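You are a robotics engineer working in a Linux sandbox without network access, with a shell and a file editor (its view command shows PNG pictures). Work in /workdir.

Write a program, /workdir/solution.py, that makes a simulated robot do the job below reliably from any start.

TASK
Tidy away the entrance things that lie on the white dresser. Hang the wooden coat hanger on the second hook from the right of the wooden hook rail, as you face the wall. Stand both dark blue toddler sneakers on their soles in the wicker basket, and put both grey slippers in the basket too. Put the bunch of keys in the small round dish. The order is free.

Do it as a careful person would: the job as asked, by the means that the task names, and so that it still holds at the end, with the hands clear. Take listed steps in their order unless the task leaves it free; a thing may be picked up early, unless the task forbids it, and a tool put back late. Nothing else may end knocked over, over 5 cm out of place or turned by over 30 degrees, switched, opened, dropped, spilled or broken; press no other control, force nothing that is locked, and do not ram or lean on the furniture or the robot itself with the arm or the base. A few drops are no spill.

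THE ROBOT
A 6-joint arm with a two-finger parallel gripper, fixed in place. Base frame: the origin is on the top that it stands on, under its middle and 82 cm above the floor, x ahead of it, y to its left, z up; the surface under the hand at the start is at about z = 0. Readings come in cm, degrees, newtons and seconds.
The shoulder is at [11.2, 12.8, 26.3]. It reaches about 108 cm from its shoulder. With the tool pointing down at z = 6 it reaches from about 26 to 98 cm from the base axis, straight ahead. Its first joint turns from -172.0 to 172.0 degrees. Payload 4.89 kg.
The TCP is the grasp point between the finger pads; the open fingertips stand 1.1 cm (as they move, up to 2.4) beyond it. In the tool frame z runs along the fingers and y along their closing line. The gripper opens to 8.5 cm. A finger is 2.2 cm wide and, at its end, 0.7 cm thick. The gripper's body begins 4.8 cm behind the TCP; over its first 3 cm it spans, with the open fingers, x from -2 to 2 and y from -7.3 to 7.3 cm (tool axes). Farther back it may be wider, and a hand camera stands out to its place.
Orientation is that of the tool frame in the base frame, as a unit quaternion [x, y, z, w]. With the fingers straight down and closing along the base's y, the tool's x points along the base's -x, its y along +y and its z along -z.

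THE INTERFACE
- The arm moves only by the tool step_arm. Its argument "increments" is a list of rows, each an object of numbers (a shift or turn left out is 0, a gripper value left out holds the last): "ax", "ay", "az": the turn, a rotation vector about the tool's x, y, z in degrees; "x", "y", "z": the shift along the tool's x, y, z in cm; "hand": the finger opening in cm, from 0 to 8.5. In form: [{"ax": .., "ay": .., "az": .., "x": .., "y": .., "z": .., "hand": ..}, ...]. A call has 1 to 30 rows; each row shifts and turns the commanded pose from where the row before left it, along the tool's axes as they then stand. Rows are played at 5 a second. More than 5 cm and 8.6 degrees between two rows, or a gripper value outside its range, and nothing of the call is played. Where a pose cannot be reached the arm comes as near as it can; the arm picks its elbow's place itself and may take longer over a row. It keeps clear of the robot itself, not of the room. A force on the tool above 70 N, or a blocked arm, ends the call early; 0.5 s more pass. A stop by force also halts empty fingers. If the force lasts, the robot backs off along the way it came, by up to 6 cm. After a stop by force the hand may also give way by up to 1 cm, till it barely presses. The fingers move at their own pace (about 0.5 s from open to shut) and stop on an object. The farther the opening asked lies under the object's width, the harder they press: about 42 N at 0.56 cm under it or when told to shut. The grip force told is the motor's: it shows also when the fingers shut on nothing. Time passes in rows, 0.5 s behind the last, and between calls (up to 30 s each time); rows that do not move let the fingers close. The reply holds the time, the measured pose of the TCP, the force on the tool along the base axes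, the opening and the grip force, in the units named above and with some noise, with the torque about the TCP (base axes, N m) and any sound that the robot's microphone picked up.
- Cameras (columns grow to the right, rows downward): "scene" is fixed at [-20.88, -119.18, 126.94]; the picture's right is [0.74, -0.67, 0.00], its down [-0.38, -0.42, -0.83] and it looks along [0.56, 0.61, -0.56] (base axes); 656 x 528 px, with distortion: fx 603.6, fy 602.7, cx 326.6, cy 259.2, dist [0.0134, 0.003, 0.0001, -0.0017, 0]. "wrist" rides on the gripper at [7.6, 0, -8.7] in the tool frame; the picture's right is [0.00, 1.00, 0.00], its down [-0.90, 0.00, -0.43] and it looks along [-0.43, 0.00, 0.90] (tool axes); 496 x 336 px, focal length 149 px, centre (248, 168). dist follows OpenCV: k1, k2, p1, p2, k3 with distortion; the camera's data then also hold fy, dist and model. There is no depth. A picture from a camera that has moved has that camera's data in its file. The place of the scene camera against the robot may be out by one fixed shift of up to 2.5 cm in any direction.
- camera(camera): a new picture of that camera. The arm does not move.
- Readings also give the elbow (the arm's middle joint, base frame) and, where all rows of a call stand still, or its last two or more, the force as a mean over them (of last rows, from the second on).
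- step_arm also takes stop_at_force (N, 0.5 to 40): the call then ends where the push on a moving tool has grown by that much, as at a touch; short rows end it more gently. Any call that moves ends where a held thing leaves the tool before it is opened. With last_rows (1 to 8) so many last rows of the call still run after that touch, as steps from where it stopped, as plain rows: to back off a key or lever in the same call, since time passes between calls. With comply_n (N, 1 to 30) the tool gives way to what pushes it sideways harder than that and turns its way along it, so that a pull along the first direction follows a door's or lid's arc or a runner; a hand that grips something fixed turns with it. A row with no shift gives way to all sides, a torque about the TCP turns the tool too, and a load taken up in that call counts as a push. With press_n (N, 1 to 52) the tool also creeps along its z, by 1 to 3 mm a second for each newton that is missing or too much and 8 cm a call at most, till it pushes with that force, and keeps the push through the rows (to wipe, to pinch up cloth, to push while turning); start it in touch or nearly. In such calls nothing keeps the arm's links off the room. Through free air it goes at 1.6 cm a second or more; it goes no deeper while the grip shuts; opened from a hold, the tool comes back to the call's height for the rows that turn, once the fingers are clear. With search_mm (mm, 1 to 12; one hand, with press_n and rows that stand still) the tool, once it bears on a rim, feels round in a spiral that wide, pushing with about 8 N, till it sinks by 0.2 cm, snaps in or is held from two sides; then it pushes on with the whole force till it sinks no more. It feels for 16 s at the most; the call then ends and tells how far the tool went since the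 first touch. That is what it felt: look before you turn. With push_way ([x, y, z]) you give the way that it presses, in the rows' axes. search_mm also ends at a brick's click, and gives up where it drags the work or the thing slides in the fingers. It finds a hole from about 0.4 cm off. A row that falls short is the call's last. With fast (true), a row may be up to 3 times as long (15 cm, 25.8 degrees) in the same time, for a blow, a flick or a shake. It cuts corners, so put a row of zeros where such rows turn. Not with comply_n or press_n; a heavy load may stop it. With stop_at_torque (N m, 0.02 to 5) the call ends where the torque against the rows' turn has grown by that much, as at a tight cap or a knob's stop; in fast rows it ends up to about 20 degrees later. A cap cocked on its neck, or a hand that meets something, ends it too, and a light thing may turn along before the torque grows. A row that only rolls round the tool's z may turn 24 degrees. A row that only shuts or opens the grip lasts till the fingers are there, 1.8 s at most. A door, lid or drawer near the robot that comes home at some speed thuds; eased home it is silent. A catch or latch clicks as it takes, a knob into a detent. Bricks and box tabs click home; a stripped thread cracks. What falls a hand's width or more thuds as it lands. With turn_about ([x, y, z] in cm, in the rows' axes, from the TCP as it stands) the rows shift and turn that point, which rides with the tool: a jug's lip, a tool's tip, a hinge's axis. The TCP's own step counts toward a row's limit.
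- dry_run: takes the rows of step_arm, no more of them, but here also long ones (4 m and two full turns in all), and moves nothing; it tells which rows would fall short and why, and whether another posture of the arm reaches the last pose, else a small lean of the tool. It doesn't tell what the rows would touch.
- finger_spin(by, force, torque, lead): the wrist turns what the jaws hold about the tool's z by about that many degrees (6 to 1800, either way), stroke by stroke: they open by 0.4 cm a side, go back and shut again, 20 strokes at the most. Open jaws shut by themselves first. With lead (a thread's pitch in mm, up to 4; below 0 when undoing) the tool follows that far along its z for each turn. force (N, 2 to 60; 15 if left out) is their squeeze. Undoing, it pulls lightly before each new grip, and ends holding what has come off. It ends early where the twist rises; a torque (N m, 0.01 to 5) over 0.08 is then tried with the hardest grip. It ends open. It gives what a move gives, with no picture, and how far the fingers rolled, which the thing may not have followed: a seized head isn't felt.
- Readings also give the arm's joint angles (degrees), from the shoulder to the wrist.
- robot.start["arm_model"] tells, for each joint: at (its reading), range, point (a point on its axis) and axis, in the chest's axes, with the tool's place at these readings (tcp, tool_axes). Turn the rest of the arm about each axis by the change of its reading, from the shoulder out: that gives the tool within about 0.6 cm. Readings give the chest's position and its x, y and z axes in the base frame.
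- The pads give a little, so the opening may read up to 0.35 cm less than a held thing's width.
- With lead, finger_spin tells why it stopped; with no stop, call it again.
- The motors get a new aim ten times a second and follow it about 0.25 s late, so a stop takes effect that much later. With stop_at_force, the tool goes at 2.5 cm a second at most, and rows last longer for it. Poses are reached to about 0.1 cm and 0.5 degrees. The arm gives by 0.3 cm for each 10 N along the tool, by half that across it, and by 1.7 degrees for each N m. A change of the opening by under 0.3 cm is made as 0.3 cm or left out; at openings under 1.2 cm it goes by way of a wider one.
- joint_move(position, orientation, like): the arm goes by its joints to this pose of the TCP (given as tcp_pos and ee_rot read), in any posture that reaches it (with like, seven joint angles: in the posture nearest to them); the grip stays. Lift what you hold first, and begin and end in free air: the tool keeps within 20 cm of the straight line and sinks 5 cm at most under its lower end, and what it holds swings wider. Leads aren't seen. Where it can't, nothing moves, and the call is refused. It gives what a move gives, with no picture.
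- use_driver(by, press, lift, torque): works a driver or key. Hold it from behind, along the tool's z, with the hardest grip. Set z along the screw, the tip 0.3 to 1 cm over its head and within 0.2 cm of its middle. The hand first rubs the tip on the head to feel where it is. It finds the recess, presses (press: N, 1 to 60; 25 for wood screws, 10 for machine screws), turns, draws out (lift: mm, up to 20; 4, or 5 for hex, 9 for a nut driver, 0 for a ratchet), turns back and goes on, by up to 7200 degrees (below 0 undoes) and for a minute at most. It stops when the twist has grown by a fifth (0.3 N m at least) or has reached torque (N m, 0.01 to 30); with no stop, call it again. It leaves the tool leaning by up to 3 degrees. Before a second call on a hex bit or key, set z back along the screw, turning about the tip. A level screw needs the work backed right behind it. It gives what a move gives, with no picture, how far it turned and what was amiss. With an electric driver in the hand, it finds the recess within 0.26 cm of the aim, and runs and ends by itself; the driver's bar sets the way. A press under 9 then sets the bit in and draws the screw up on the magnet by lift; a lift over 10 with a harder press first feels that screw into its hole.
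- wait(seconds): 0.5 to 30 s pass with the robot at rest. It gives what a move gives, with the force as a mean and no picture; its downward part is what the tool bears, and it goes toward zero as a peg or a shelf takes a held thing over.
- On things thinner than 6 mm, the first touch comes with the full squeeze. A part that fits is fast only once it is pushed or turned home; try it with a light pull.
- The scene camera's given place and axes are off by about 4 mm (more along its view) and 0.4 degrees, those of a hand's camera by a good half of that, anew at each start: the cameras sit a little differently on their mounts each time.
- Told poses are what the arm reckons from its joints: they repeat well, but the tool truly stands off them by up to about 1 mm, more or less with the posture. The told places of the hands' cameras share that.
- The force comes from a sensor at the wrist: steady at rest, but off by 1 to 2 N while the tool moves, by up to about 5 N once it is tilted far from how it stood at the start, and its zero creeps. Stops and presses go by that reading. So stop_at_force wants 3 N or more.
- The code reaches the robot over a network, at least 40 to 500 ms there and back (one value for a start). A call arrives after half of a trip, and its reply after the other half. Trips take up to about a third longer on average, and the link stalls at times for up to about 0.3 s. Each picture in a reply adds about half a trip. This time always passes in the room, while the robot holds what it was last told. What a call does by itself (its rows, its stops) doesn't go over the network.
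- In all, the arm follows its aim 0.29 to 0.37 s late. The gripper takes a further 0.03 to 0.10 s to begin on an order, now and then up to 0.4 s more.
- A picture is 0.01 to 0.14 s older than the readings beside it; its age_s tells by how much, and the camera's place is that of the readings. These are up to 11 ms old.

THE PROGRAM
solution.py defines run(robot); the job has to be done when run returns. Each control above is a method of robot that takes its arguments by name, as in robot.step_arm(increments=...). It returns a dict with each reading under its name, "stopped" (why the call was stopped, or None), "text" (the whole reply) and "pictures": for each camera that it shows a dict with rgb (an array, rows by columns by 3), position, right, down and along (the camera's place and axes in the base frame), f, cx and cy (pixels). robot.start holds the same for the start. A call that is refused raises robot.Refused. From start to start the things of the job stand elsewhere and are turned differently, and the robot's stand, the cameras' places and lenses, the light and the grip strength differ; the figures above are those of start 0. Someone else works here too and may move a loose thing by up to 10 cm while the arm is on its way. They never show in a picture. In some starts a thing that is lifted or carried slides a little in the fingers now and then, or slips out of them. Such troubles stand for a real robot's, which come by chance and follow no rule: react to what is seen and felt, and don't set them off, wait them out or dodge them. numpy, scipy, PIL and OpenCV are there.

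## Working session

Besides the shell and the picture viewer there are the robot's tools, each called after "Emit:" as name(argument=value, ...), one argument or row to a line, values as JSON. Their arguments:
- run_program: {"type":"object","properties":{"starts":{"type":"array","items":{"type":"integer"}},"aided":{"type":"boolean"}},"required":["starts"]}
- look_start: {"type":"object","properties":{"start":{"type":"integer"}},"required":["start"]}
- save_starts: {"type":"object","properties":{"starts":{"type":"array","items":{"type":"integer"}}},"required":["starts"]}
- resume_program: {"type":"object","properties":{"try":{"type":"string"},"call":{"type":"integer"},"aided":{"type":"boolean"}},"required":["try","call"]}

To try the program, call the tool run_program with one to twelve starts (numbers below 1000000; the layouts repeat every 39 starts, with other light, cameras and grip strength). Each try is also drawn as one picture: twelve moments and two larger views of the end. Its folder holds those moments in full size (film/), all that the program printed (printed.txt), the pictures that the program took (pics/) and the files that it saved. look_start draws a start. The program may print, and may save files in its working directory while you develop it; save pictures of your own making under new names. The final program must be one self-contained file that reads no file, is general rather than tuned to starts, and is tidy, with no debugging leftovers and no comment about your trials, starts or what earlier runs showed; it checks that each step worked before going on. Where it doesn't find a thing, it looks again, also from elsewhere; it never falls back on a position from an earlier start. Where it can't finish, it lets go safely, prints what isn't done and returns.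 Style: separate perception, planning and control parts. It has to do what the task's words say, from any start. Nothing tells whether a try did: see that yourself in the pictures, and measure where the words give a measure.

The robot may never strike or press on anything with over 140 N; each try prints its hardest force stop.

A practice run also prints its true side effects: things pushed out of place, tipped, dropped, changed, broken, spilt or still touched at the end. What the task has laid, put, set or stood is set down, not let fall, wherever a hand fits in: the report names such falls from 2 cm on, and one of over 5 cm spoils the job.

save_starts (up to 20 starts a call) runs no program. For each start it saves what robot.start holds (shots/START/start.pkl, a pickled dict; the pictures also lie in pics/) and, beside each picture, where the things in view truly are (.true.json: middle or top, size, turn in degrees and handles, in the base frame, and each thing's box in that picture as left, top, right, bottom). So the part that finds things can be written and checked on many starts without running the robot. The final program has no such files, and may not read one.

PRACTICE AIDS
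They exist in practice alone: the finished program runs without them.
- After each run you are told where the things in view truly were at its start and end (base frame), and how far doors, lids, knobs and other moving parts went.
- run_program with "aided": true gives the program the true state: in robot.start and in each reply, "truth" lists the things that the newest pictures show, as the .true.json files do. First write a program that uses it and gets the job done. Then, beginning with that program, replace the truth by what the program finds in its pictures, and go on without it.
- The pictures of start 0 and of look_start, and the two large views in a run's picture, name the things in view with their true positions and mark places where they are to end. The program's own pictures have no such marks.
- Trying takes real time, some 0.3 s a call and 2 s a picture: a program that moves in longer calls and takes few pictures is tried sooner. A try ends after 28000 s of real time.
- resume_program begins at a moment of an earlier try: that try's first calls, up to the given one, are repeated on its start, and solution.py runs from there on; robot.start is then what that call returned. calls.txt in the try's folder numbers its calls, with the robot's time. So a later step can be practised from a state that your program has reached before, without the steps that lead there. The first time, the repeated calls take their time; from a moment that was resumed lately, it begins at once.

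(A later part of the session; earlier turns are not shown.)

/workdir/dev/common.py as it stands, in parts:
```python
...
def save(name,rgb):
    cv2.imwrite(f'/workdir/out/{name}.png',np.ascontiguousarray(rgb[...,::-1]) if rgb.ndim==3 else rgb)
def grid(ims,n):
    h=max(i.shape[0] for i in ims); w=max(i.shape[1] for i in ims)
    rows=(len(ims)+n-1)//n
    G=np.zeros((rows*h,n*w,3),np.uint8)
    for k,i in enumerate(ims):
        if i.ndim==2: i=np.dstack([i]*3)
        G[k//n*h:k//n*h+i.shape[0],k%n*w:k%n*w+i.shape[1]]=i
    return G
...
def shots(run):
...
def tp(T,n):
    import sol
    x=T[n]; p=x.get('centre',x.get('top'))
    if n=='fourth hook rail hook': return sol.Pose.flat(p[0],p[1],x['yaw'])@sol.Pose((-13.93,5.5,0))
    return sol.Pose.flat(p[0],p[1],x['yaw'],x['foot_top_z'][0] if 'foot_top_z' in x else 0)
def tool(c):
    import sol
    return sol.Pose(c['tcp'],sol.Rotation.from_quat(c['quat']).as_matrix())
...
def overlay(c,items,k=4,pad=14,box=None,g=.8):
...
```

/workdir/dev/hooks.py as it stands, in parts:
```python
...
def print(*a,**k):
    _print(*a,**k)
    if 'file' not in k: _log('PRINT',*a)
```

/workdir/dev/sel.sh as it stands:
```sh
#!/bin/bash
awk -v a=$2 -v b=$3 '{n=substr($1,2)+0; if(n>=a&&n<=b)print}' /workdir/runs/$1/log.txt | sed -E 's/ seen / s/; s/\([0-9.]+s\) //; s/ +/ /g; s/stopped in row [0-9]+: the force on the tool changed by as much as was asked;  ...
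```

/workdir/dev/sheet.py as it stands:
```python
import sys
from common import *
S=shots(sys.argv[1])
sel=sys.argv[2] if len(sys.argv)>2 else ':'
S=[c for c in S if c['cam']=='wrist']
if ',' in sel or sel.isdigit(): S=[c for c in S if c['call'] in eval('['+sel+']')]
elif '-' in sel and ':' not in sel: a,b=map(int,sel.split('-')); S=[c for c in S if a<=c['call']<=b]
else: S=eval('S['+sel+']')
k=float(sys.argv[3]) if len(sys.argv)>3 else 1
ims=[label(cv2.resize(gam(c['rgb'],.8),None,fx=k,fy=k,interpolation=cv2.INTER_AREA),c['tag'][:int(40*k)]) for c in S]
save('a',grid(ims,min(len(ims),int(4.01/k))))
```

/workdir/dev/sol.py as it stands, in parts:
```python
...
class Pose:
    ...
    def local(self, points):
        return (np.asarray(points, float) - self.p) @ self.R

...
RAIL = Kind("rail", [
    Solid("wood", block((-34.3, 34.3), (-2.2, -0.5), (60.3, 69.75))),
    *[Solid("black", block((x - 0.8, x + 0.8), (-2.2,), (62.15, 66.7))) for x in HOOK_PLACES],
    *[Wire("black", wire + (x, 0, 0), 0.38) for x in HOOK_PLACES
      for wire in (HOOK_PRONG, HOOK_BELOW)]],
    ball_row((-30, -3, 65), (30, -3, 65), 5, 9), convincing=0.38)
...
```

View /workdir/out/a.png

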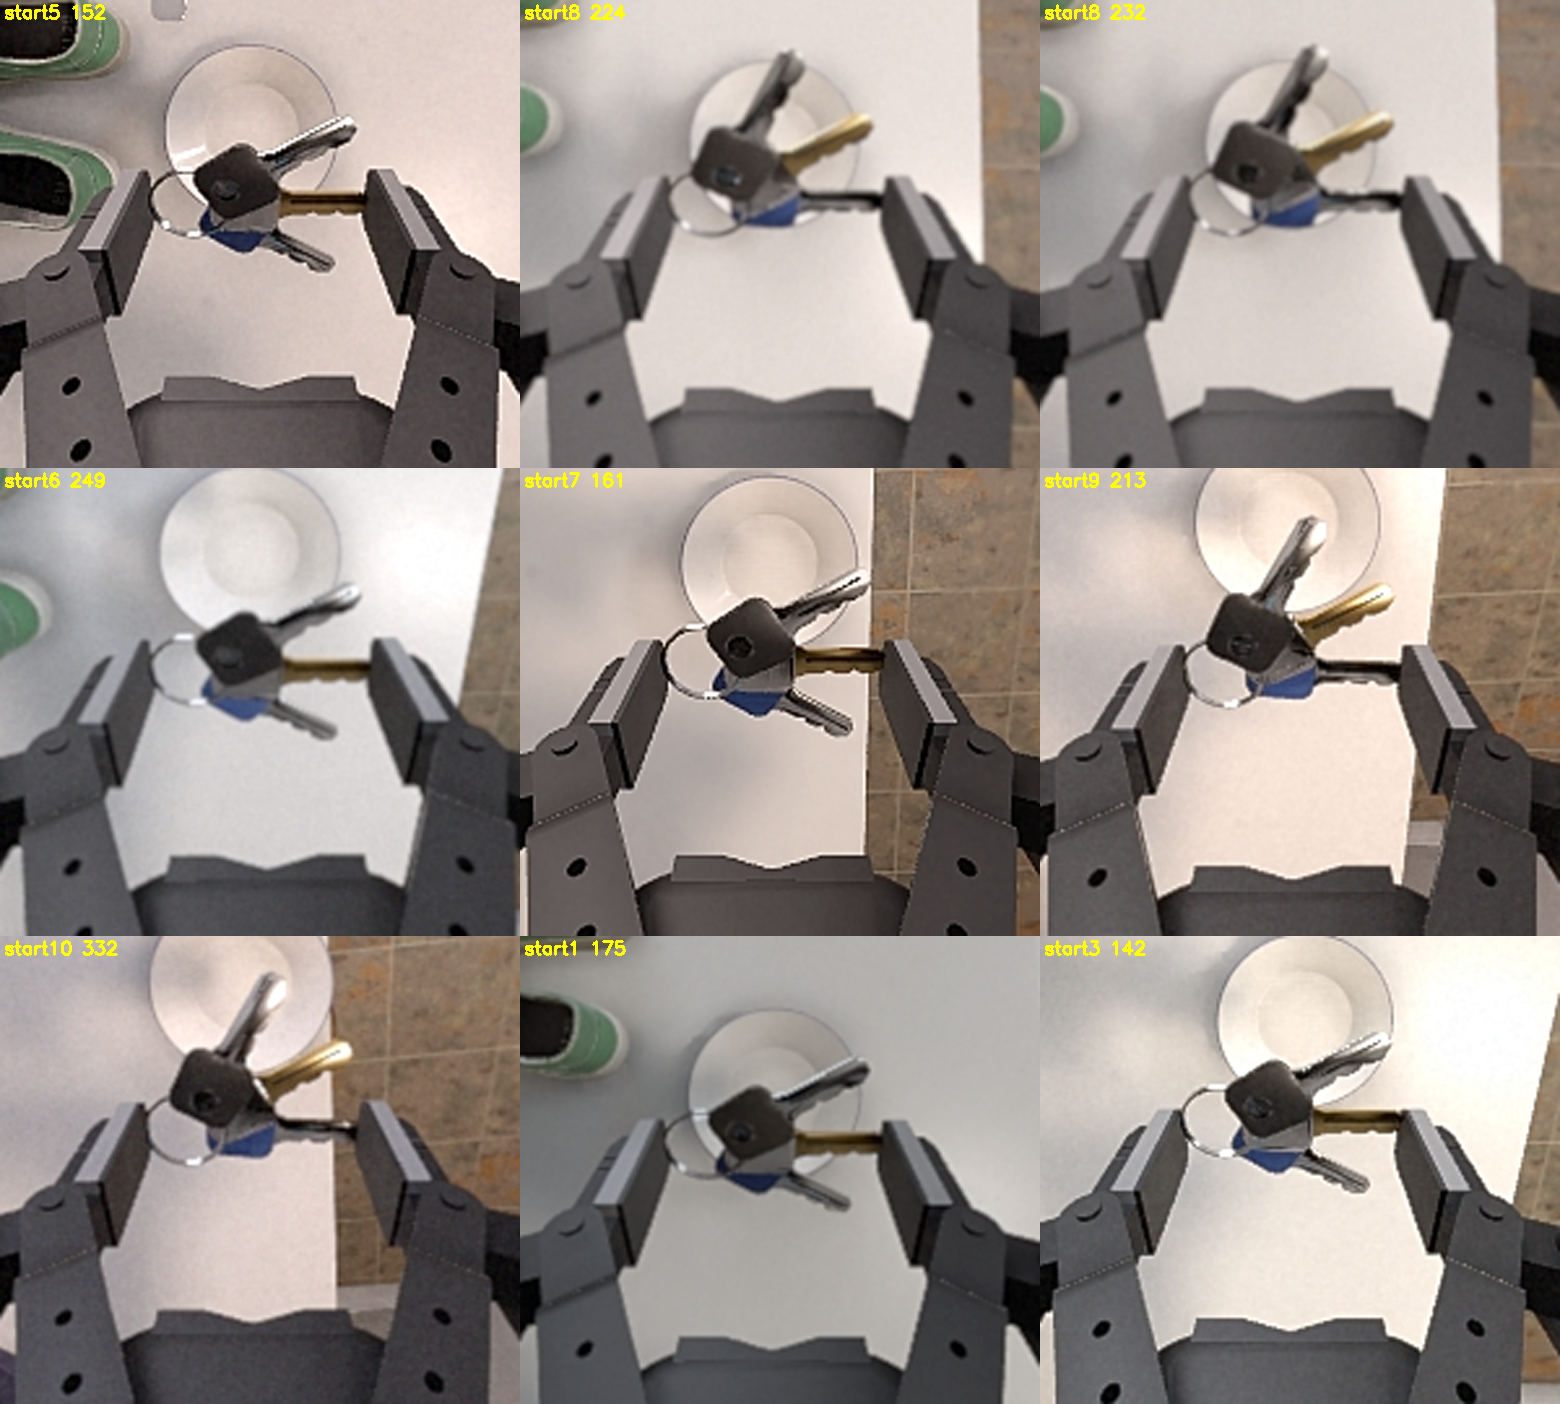

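```bash
cd /workdir/dev; ./sel.sh 017_start8 20 48 . 'search' 165; python3 sheet.py 017_start8 30-90 0.8
```

```text
[20] refine basket 0.63 s1.0 at [61.8 45.7 0. ] yaw 0 tilt 0 | err [-0.2 0.7 -0. ] 0 ttilt None follow_basket<take_stock<survey<tidy
[20] find_clutter 88 take_stock<survey<tidy
[20] plan_shoe_grasp [82.5 5.4 2.9] q [ -6 54 74 128 90 168] tilt 0 open 7.2 reach_for<pick<stow_shoe
[23] refine slipper 0.56 s1.0 at [84.9 5.5 0. ] yaw 6 tilt 0 | err [ 0.1 -0.2 -0. ] -0 ttilt 0 bs<follow<reach_for<pick
[25] refine slipper 0.05 s1.0 at [82.5 6.4 0. ] yaw 14 tilt 0 | err [-6.7 -7.2 -0. ] 10 ttilt 0 confirm<reach_for<pick<stow_shoe
[27] refine slipper 0.00 s1.0 at [84.7 4.3 0. ] yaw 8 tilt 0 | err [-4.5 -9.3 -0. ] 4 ttilt 0 bs<follow<reach_for<pick
[27] plan_shoe_grasp [86.9 13.3 2.9] q [ 0 61 60 121 90 167] tilt 0 open 7.2 reach_for<pick<stow_shoe
[29] refine slipper 0.57 s1.0 at [89.3 13.4 0. ] yaw 5 tilt 0 | err [ 0.1 -0.2 0. ] 1 ttilt 0 bs<follow<reach_for<pick
[31] refine slipper 0.54 s1.0 at [89.3 13.5 0. ] yaw 6 tilt 0 | err [ 0.1 -0.1 0. ] 2 ttilt 0 confirm<reach_for<pick<stow_shoe
[33] refine slipper 0.39 s1.0 at [89.3 13.5 0. ] yaw 6 tilt 0 | err [ 0.1 -0.1 -0. ] 2 ttilt 0 confirm<pick<stow_shoe
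[36] refine slipper 0.30 s0.9 at [89.3 13.5 15.3] yaw 6 tilt 0 | err [ 0.3 -0.2 1.5] -11 ttilt 22 refine_held<see_load<pick<stow_shoe
[36] plan_shoe_drop [71.9 48. 4.7] q [ 28 55 75 145 96 -69] tilt 16 plan_shoe_in_basket<plan<stow_shoe
[39] refine slipper 0.30 s0.9 at [72.9 45.9 16.8] yaw -89 tilt 16 | err [-0.8 -0.3 1.8] -17 ttilt 31 refine_held<see_load<stow_shoe
[39] refine basket 0.68 s0.4 at [61.8 45.9 0. ] yaw -0 tilt 0 | err [-0.2 0.9 -0. ] -0 ttilt None confirm_basket<stow_shoe
[39] plan_shoe_drop [71.9 48. 4.7] q [ 28 55 75 145 96 -69] tilt 16 plan_shoe_in_basket<plan<stow_shoe
[42] STOP touch straight<move<set_down<stow_shoe [71.9 47.9 7.8] [ 0.1 -0.2 -0.2] [ 28 52 0 75 142 96 -69]
[42] PRINT Trouble: something is in the way of the slipper.
[47] STOP touch straight<move<put_back<recover [87.1 13.3 6.5] [ 0. -0.1 -1.2] [ 0 58 0 59 117 90 167]
```

View /workdir/out/a.png

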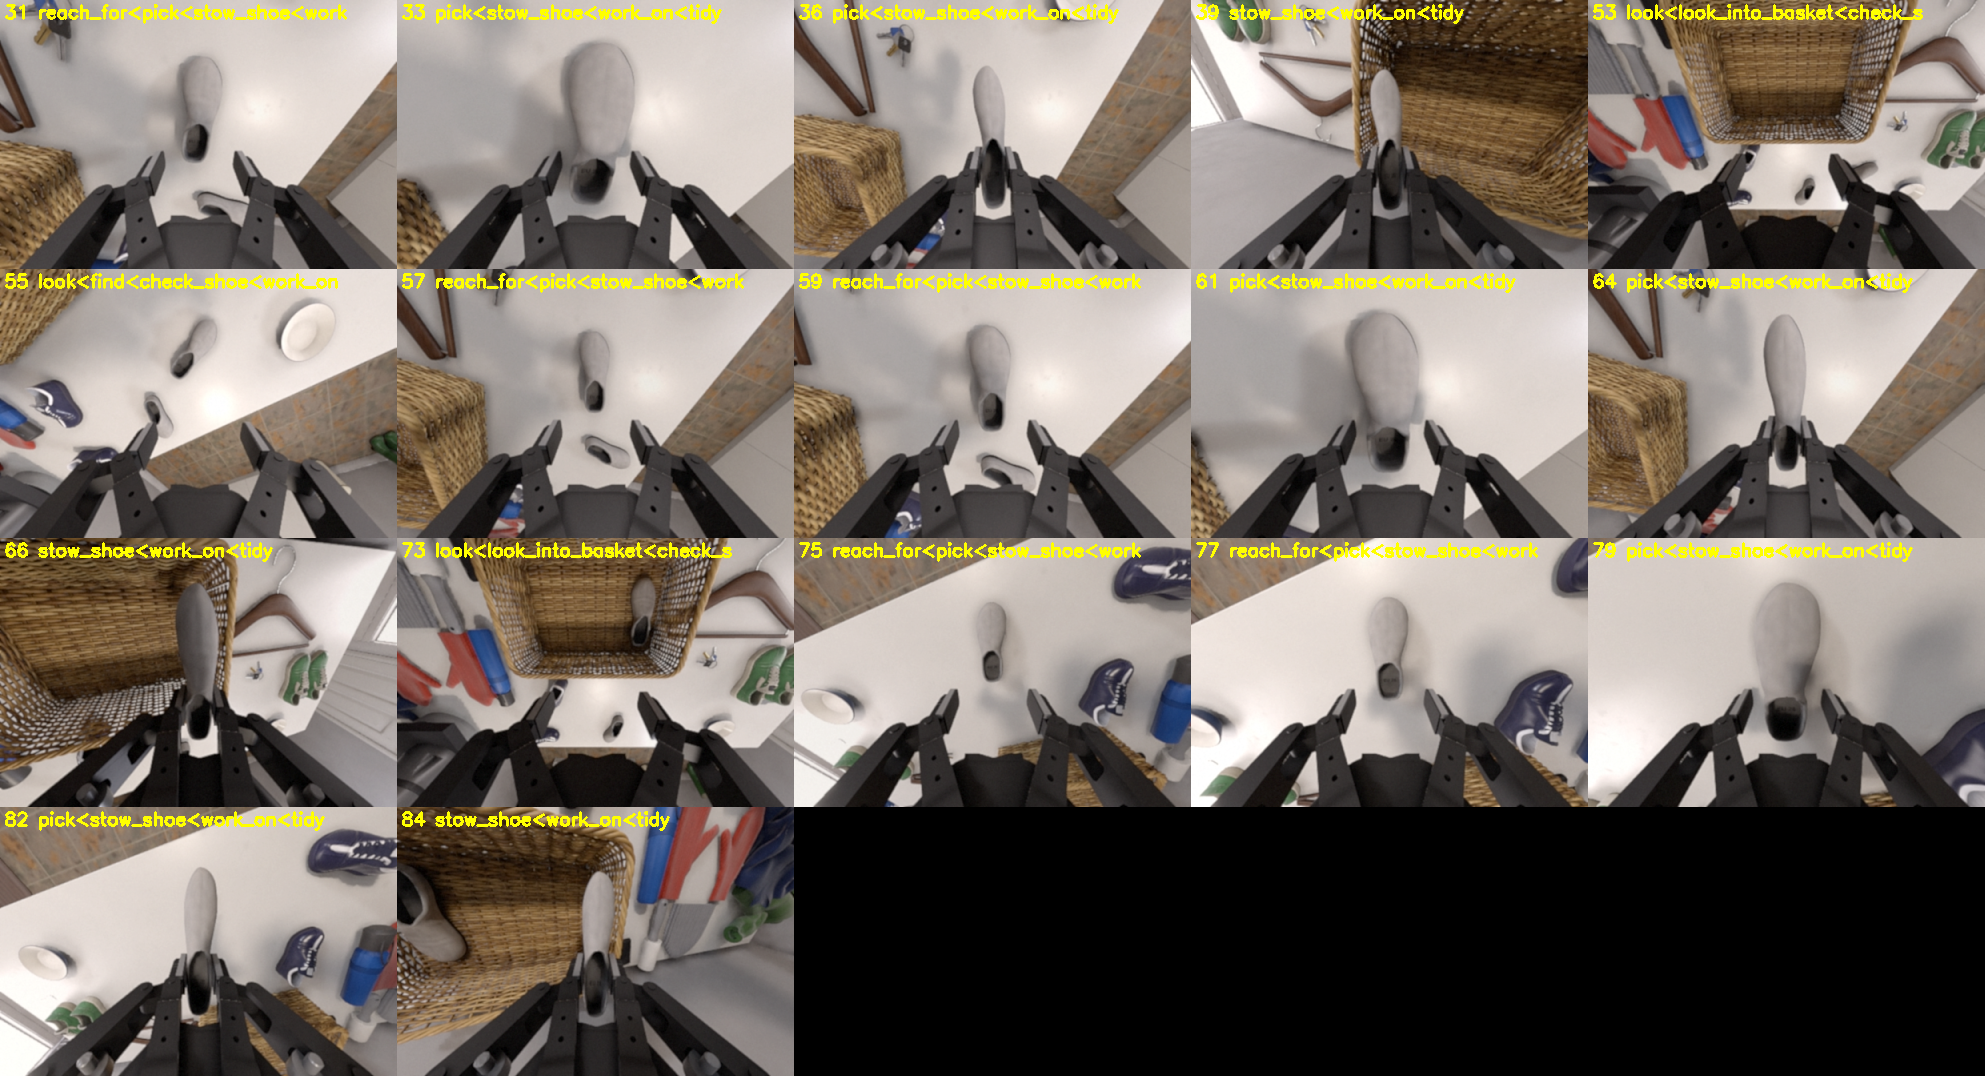

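```bash
cd /workdir/dev; cat > t22.py <<'EOF'
import sys,glob
from common import *
for d in sorted(sum([glob.glob(f'/workdir/runs/{p}*') for p in sys.argv[1:]],[])):
    run=d.split('/')[-1]; out=[]
    for c in shots(run):
        if c['cam']!='wrist' or c['width']>6.0 or not c['T']: continue
        t=tool(c); L=[(np.linalg.norm(t.local(x['centre'])),n,x) for n,x in c['T'].items() if 'centre' in x and any(k in n for k in('slipper','sneaker','hanger'))]
        if not L: continue
        dd,n,x=min(L,key=lambda a:a[0])
        if dd>12 or t.p[2]<9: continue
        out.append('%s%d %s w%.1f %s t%s/%d'%('\n  ' if 'pick<' in c['tag'] else '| ',c['call'],n.split()[-1][:4],c['width'],t.local(x['centre']).round(1),x.get('tilt'),180-t.tilt))
    print(run,' '.join(out))
EOF
python3 t22.py 017 | sed 's/  */ /g'
```

```text
017_start10 
 29 slip w2.7 [ 2.2 -0.2 0.3] t0/11 | 31 slip w2.7 [ 2.2 -0.1 0.3] t20/23 
 59 slip w2.7 [1.8 0. 0.9] t1/0 | 61 slip w2.7 [1.7 0.2 0.8] t19/19 
 274 snea w4.3 [2.1 0.1 0.6] t0/0 | 276 snea w4.3 [2.2 0.2 0.7] t0/0 
 293 hang w3.4 [3.1 1.7 6.5] t27/19 | 297 hang w3.4 [2.6 1.8 7. ] t60/86 | 299 hang w3.4 [2.6 1.7 6.9] t64/92
017_start5 
 43 slip w2.4 [ 2.4 -0.2 1. ] t1/0 | 45 slip w2.4 [ 2.2 -0.4 1. ] t16/15 
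 64 slip w4.5 [1.9 0.1 0.8] t7/0 
 78 snea w4.4 [ 2.1 -0.2 0.4] t0/0 | 80 snea w4.2 [ 1.9 -0.4 0.5] t1/0 
 96 snea w4.3 [2.3 0.3 0.5] t0/0 | 98 snea w4.3 [2.3 0.4 0.5] t0/0 
 114 hang w3.4 [4.5 1.4 4.7] t5/20 | 118 hang w3.4 [3.9 1.8 5.7] t57/76 | 120 hang w3.4 [3.9 1.7 5.7] t64/85
017_start6 
 29 slip w2.4 [1.9 0.1 1. ] t1/0 | 31 slip w2.4 [2. 0.1 0.9] t19/19 
 47 slip w2.6 [2. 0.9 0.8] t2/0 | 49 slip w2.5 [2. 0.9 0.8] t21/20 
 66 snea w4.2 [ 2.2 -0.3 0.4] t0/0 | 68 snea w4.2 [ 2.2 -0.2 0.4] t0/0 
 92 snea w4.3 [2. 0.3 0.5] t0/0 | 94 snea w4.3 [2.1 0.3 0.5] t0/0 
 110 hang w3.4 [4.8 1.7 4.8] t7/19 | 114 hang w3.4 [4.8 1.8 4.9] t65/83 | 116 hang w3.4 [4.8 1.9 4.9] t68/85 
 146 hang w3.4 [5. 1.7 4.4] t2/19 | 149 hang w3.4 [4.9 1.8 4.6] t67/78 | 151 hang w3.4 [5. 1.8 4.6] t66/78 
 180 hang w3.4 [5. 1.6 4.5] t3/19 | 184 hang w3.4 [4.9 1.9 4.7] t62/78 | 186 hang w3.4 [4.9 1.8 4.7] t63/79 
 214 hang w3.4 [4.9 1.6 4.6] t4/19 | 217 hang w3.4 [4.8 1.8 4.7] t72/86 | 219 hang w3.4 [4.8 1.8 4.7] t67/81
017_start7 
 29 slip w2.6 [ 2. -0.5 0.9] t0/0 | 31 slip w2.6 [ 1.9 -0.4 0.9] t21/21 
 48 slip w2.7 [2. 0.1 0.4] t0/11 | 50 slip w2.7 [2. 0.1 0.4] t20/23 | 52 slip w2.7 [2. 0.1 0.4] t2/9 | 54 slip w2.7 [2.1 0.1 0.4] t24/26 
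 71 snea w4.2 [ 2.7 -0.2 -0.5] t0/23 | 73 snea w4.2 [ 2.7 -0.1 -0.6] t5/17 
 89 snea w4.2 [2. 0.4 0.6] t0/0 | 92 snea w4.2 [1.9 0.4 0.6] t5/4 
 124 hang w3.4 [7. 2. 4.4] t3/15 | 127 hang w3.4 [6.8 1.9 4.8] t63/74 | 129 hang w3.4 [6.8 2. 4.8] t63/74
017_start8 
 36 slip w2.5 [ 2.1 -0.3 2.5] t22/0 | 39 slip w2.5 [ 1.8 -0.2 2.7] t31/16 
 64 slip w2.7 [ 2.2 -0.2 1. ] t1/0 | 66 slip w2.7 [ 2.1 -0.2 1. ] t16/15 
 82 slip w2.5 [2.1 0.2 1.8] t17/0 | 84 slip w2.5 [2. 0.3 2. ] t25/19 
 121 snea w4.4 [ 2.3 -0.1 0.4] t0/0 | 123 snea w4.4 [ 2.3 -0.2 0.5] t1/0 
 139 snea w4.2 [2.5 0.3 0.6] t1/0 | 141 snea w4.2 [2.5 0.3 0.6] t1/0 
 161 hang w3.1 [6.2 2. 3.2] t14/15 
 174 hang w3.4 [6. 2.1 3.8] t0/15 | 177 hang w3.3 [5.8 1.9 4.5] t51/72 | 179 hang w3.3 [5.8 1.9 4.5] t60/80
017_start9 
 29 slip w2.3 [ 1.7 -0.2 0.9] t1/0 | 31 slip w2.3 [ 1.8 -0.2 1. ] t17/15 
 47 slip w2.4 [2.3 0.2 1. ] t1/0 | 49 slip w2.4 [2.5 0.2 1. ] t16/16 
 65 snea w4.3 [2.5 0.2 0.9] t0/11 | 67 snea w4.3 [2.4 0.2 0.9] t0/11 
 97 snea w4.3 [ 2.4 -0.2 0.4] t0/0 | 99 snea w4.3 [ 2.4 -0.3 0.4] t0/0 
 115 hang w3.4 [5.2 1.9 4.3] t2/20 | 119 hang w3.4 [5.1 1.8 4.4] t64/77 | 121 hang w3.3 [5.1 1.8 4.4] t60/77 
 140 hang w3.4 [5.1 1.7 4.3] t3/19 | 144 hang w3.4 [5. 1.8 4.4] t62/76 | 146 hang w3.3 [5.1 1.8 4.4] t59/76
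```

```bash
cd /workdir/dev; ./sel.sh 017_start6 0 9 . 'search' 165;  ./sel.sh 017_start6 100 123 . 'search' 165; ./sel.sh 017_start6 144 157 . search 165; ./sel.sh 017_start6 214 240 . search 165; ./sel.sh 017_start9 110 122 . search 165; python3 sheet.py 017_start6 7,9,10,110,114,116,151,186,219 1.3
```

```text
[6] refine rail 0.48 s1.0 at [39.5 61.4 0. ] yaw 2 tilt 0 | err [-0.4 2.1 0. ] 2 ttilt None find_rail<g<find_wall<tidy
[6] refine rail 0.48 s1.0 at [39.5 61.4 0. ] yaw 2 tilt 0 | err [-0.4 2.1 0. ] 2 ttilt None find_rail<g<find_wall<tidy
[6] refine rail 0.36 s0.9 at [11.7 60. 0. ] yaw 4 tilt 0 | err [-28. 1. 0.] 4 ttilt None find_rail<g<find_wall<tidy
[6] find_rail rail 0.48 s1.0 at [39.5 61.4 0. ] yaw 2 tilt 0 | err [-0.4 2.1 0. ] 2 ttilt None find_wall<tidy
[8] refine rail 0.41 s1.0 at [39.3 61.3 0. ] yaw 2 tilt 0 | err [-0.6 1.8 0. ] 2 ttilt None find_wall<tidy
[101] refine basket 0.62 s0.8 at [47.1 40. 0. ] yaw 0 tilt 0 | err [ 0.1 -0. -0. ] 0 ttilt None follow_basket<look_into_basket<check_shoe
[101] refine sneaker 0.48 s1.0 at [51.1 41. 0.8] yaw -95 tilt 1 | err [0.7 0.4 0. ] -5 ttilt 0 bs<follow<check_shoe
[101] refine sneaker 0.52 s1.0 at [51.2 40.8 0.6] yaw -94 tilt 6 | err [ 0.4 0. -0.2] -4 ttilt 0 follow<check_shoe
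[101] plan_hanger_grasp [89.4 46.5 2.7] q [ 20 74 40 134 87 171] tilt 20 open 6.2 reach_for<pick<hang_hanger
[103] refine hanger 0.56 s1.0 at [95.5 47.4 0. ] yaw -3 tilt 0 | err [ 0.4 -0. -0. ] 0 ttilt 0 bs<follow<reach_for<pick
[105] refine hanger 0.48 s1.0 at [95.3 47.3 0. ] yaw -2 tilt 0 | err [ 0.2 -0.1 -0. ] 1 ttilt 0 confirm<reach_for<pick<hang_hanger
[107] refine hanger 0.40 s0.9 at [95.2 47.5 0. ] yaw -3 tilt 0 | err [ 0.1 0.1 -0. ] 0 ttilt 0 confirm<pick<hang_hanger
[110] refine hanger 0.40 s0.9 at [95.1 47.6 15. ] yaw -4 tilt 13 | err [-0.1 0.1 0.5] -5 ttilt 7 refine_held<see_load<pick<hang_hanger
[114] refine hanger 0.45 s0.9 at [54.3 40.7 50.1] yaw 2 tilt 61 | err [0. 0. 0.3] 3 ttilt 65 refine_held<see_load<hang_hanger
[116] refine hanger 0.48 s0.9 at [54. 42.2 62.3] yaw -5 tilt 68 | err [ 0.1 -0.1 0.4] -3 ttilt 68 refine_held<see_load<hang_hanger
[122] STOP touch straight<move<hang_hanger
[122] PRINT Trouble: the hanger's loop met the hook too early.
[146] refine hanger 0.44 s0.9 at [96.2 47.9 14.5] yaw 6 tilt 7 | err [ 0.6 0.3 -0.7] 2 ttilt 2 refine_held<see_load<pick<hang_hanger
[149] refine hanger 0.48 s0.9 at [53.5 40.9 50.2] yaw 3 tilt 65 | err [ 0.1 0.4 -0. ] -3 ttilt 67 refine_held<see_load<hang_hanger
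[151] refine hanger 0.48 s0.9 at [54. 43. 62.5] yaw 0 tilt 67 | err [0.2 0. 0.1] -4 ttilt 66 refine_held<see_load<hang_hanger
[156] STOP touch straight<move<hang_hanger
[156] PRINT Trouble: the hanger's loop met the hook too early.
[214] refine hanger 0.44 s0.9 at [96.1 46.5 13.9] yaw 8 tilt 14 | err [ 0.6 0.3 -1. ] -1 ttilt 4 refine_held<see_load<pick<hang_hanger
[217] refine hanger 0.47 s0.9 at [53.7 40.2 50.2] yaw -3 tilt 69 | err [ 0.1 0.5 -0. ] -4 ttilt 72 refine_held<see_load<hang_hanger
[219] refine hanger 0.49 s0.9 at [54.5 42. 62.7] yaw 2 tilt 67 | err [0.2 0. 0.2] -4 ttilt 67 refine_held<see_load<hang_hanger
[225] STOP touch straight<move<hang_hanger
[225] PRINT Trouble: the hanger's loop met the hook too early.
[227] STOP stopped in row 1: the held thing left the tool; the commanded pose is now the measured one straight<move<withdraw<travel [47.2 47.7 60.1] [ 0.3 2.4 -1.3] 
[234] refine dish 0.56 s1.0 at [ 1.002e+02 -1.000e-01 0.000e+00] yaw -7 tilt 0 | err [ 0.3 -0.3 -0. ] 0 ttilt None bs<follow<find<put_keys_in_dish
[234] plan_keys_pinch [83.5 22.6 1.1] q [ 7 61 63 124 90 60] tilt 0 open 8.5 plan_keys_grasp<reach_for<pick_keys<put_keys_in_dish
[236] refine keys 0.49 s1.0 at [83.4 22.5 0. ] yaw 40 tilt 0 | err [-0. 0.3 0. ] 4 ttilt 0 bs<follow<reach_for<pick_keys
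[238] refine keys 0.51 s1.0 at [83.5 22.4 0. ] yaw 38 tilt 0 | err [0.1 0.2 0. ] 2 ttilt 0 confirm<reach_for<pick_keys<put_keys_in_dish
[240] refine keys 0.52 s1.0 at [83.6 22.4 0. ] yaw 37 tilt 0 | err [0.2 0.2 0. ] 1 ttilt 0 confirm<pick_keys<put_keys_in_dish
[110] refine hanger 0.53 s1.0 at [105.3 -30.3 0. ] yaw -43 tilt 0 | err [-0.1 0. -0. ] 0 ttilt 0 confirm<reach_for<pick<hang_hanger
[112] refine hanger 0.45 s0.9 at [105.7 -30.4 0. ] yaw -43 tilt 0 | err [ 0.3 -0.1 -0. ] 0 ttilt 0 confirm<pick<hang_hanger
[115] refine hanger 0.50 s0.8 at [105.6 -30.4 15.7] yaw -40 tilt 3 | err [0.2 0. 0.2] 2 ttilt 2 refine_held<see_load<pick<hang_hanger
[119] refine hanger 0.52 s0.9 at [ 75.9 -13.9 50.2] yaw -50 tilt 64 | err [0. 0.1 0.2] -5 ttilt 64 refine_held<see_load<hang_hanger
[121] refine hanger 0.52 s0.8 at [ 77.2 -12.7 62.2] yaw -49 tilt 61 | err [-0.1 0.3 0.1] -7 ttilt 60 refine_held<see_load<hang_hanger
[121] PRINT Trouble: the hanger sits too crookedly in the fingers.
```

View /workdir/out/a.png

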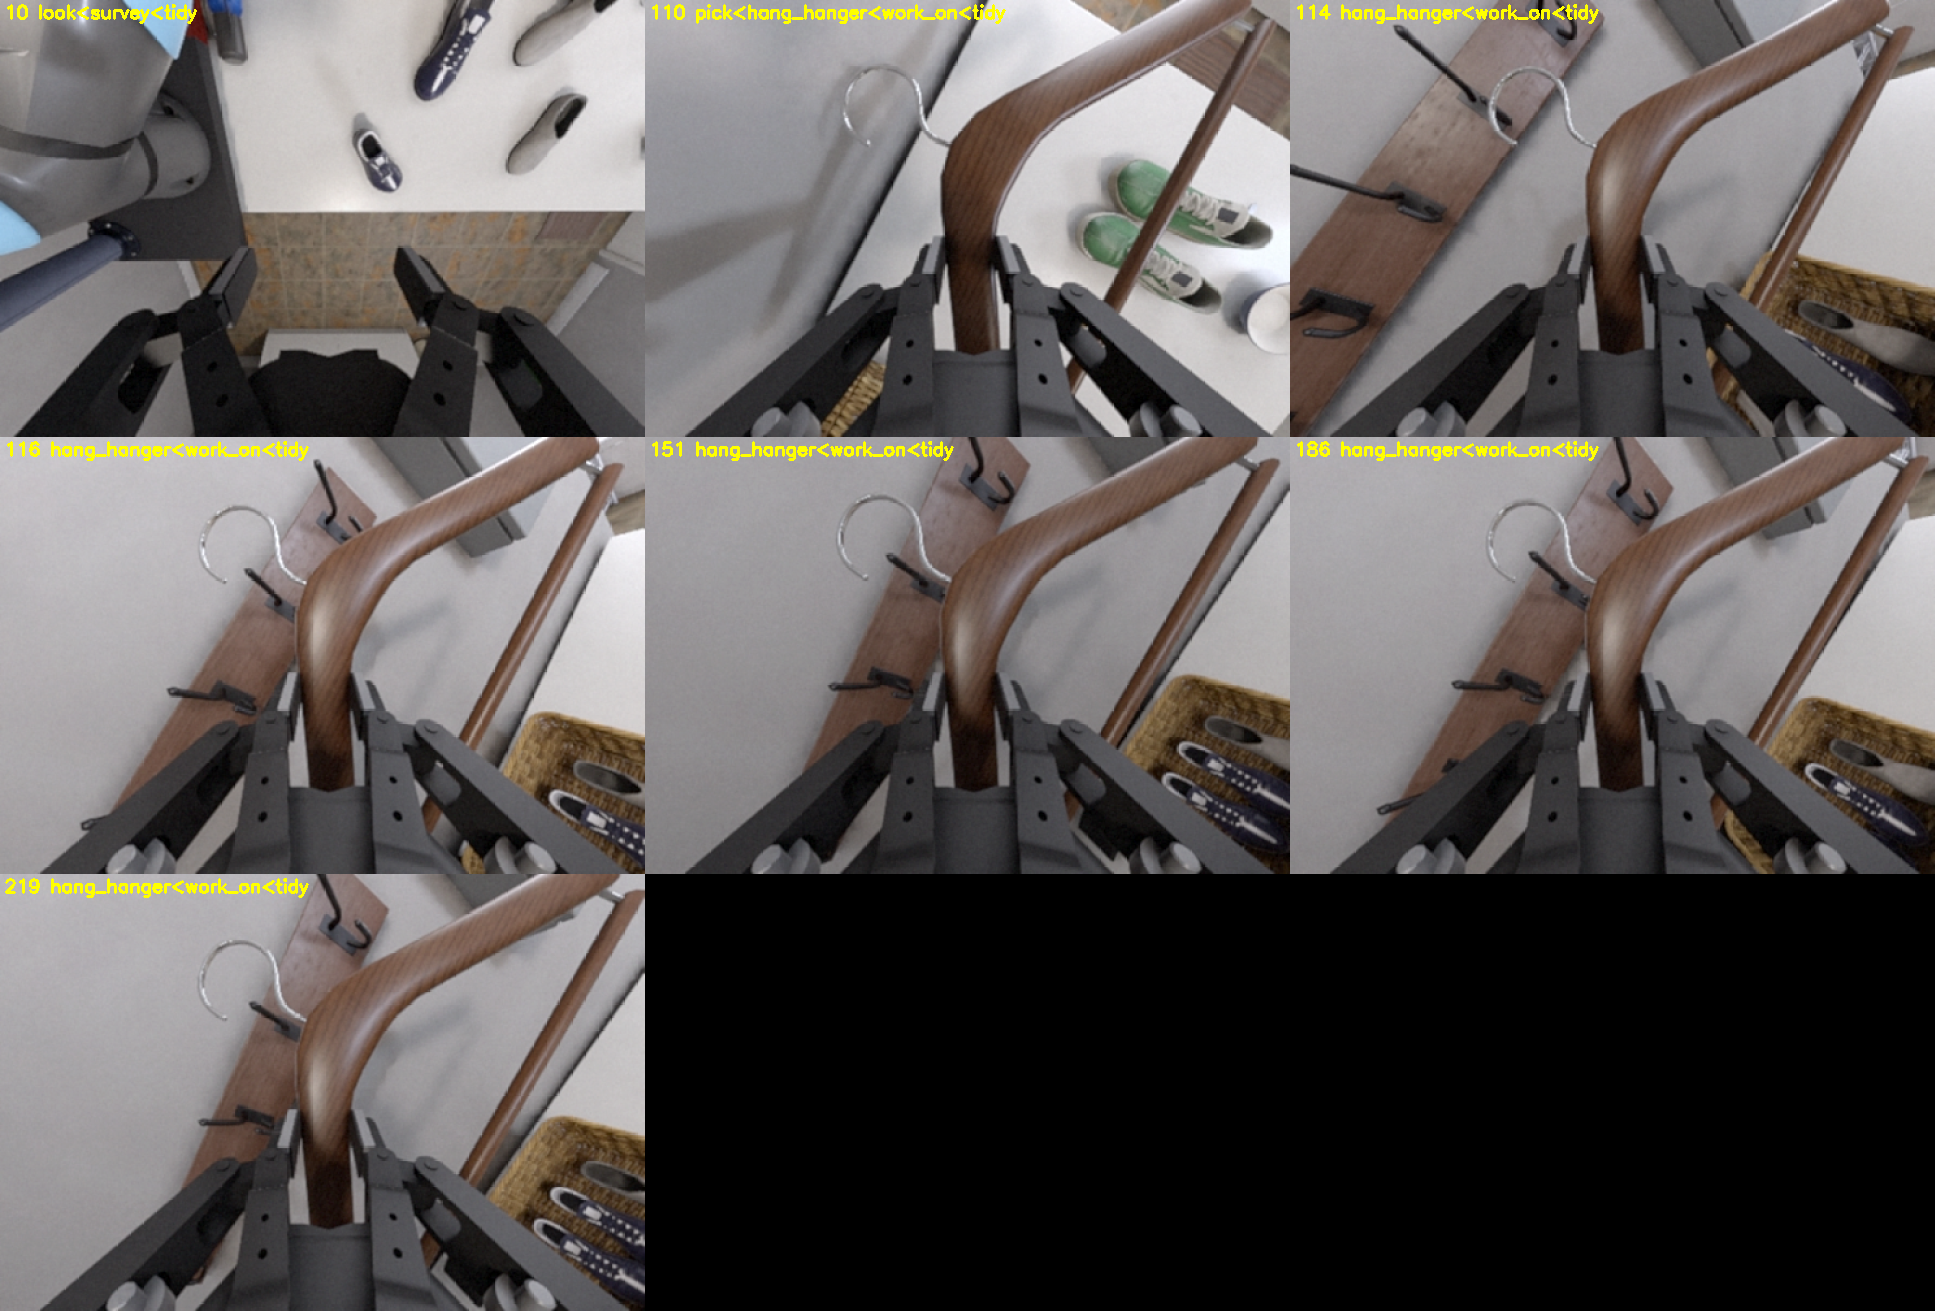

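```bash
cd /workdir/dev; for d in ../runs/01[2-7]_*; do echo $(basename $d) $(grep -E "refine rail.*\) find_wall" $d/log.txt | cut -c1-110); done; cat > t23.py <<'EOF'
from common import *
from sol import *
ims=[]
for run in ('017_start6','017_start7'):
    S=[c for c in shots(run) if 'find_wall' in c['tag']]
    for c in S:
        w=tp(c['T'],'fourth hook rail hook')
        print(w.local(c['position']).round(1), (w.R.T@c['along']).round(2))
        ims.append(overlay(c,[(RAIL,w,(0,255,0))],k=1.9,box=(0,0,496,260)))
save('a',grid(ims,2))
EOF
python3 t23.py
```

```text
012_start0
013_start1 [8] refine rail 0.54 seen 1.0 at [84.9 7. 0. ] yaw -45 tilt 0 | err [ 0.1 0.1 -0. ] 0 ttilt None (0.2s) fi
013_start2 [9] refine rail 0.55 seen 1.0 at [ 64.7 -64.6 0. ] yaw -180 tilt 0 | err [-0.3 0.1 -0. ] 0 ttilt None (0.2s
013_start3 [8] refine rail 0.59 seen 1.0 at [85.1 6.8 0. ] yaw -45 tilt 0 | err [ 0.2 -0.1 -0. ] -0 ttilt None (0.2s) f
013_start4 [8] refine rail 0.57 seen 1.0 at [84.8 6.7 0. ] yaw -45 tilt 0 | err [-0.1 -0.2 -0. ] 0 ttilt None (0.2s) fi
014_start5 [8] refine rail 0.55 seen 1.0 at [78. 14.1 0. ] yaw -45 tilt 0 | err [ 0.2 0.1 -0. ] 0 ttilt None (0.2s) fi
014_start6 [8] refine rail 0.41 seen 1.0 at [39.3 61.4 0. ] yaw 2 tilt 0 | err [-0.6 2. -0. ] 2 ttilt None (0.2s) find
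015_start6 [8] refine rail 0.42 seen 1.0 at [39.2 61.4 0. ] yaw 2 tilt 0 | err [-0.7 1.9 -0. ] 2 ttilt None (0.2s) find
015_start8 [8] refine rail 0.56 seen 1.0 at [55.1 65.2 0. ] yaw 0 tilt 0 | err [ 0. 0.4 -0. ] 0 ttilt None (0.2s) find
016_start8
017_start10 [8] refine rail 0.45 seen 1.0 at [85. 7.3 0. ] yaw -44 tilt 0 | err [ 0.3 0.4 -0. ] 1 ttilt None (0.2s) fi
017_start5 [8] refine rail 0.55 seen 1.0 at [78.1 14.1 0. ] yaw -45 tilt 0 | err [ 0.4 0.1 -0. ] 0 ttilt None (0.2s) fi
017_start6 [8] refine rail 0.41 seen 1.0 at [39.3 61.3 0. ] yaw 2 tilt 0 | err [-0.6 1.8 0. ] 2 ttilt None (0.2s) find
017_start7 [8] refine rail 0.47 seen 1.0 at [54.9 65.1 0. ] yaw -0 tilt 0 | err [-0.1 0.2 -0. ] -0 ttilt None (0.2s) fi
017_start8 [8] refine rail 0.57 seen 1.0 at [55. 65.2 0. ] yaw 0 tilt 0 | err [-0. 0.3 -0. ] 0 ttilt None (0.2s) find
017_start9 [8] refine rail 0.58 seen 1.0 at [81. 10.4 0. ] yaw -45 tilt 0 | err [-0.3 -0. -0. ] 0 ttilt None (0.2s) fi
[ -0.6 -38.3  74.2] [ 0.    0.77 -0.63]
[  2.9 -25.6  67.4] [0.39 0.85 0.35]
[ -0.1 -38.5  74.1] [-0.01  0.77 -0.64]
[  2.5 -26.4  67.3] [0.41 0.84 0.35]
```

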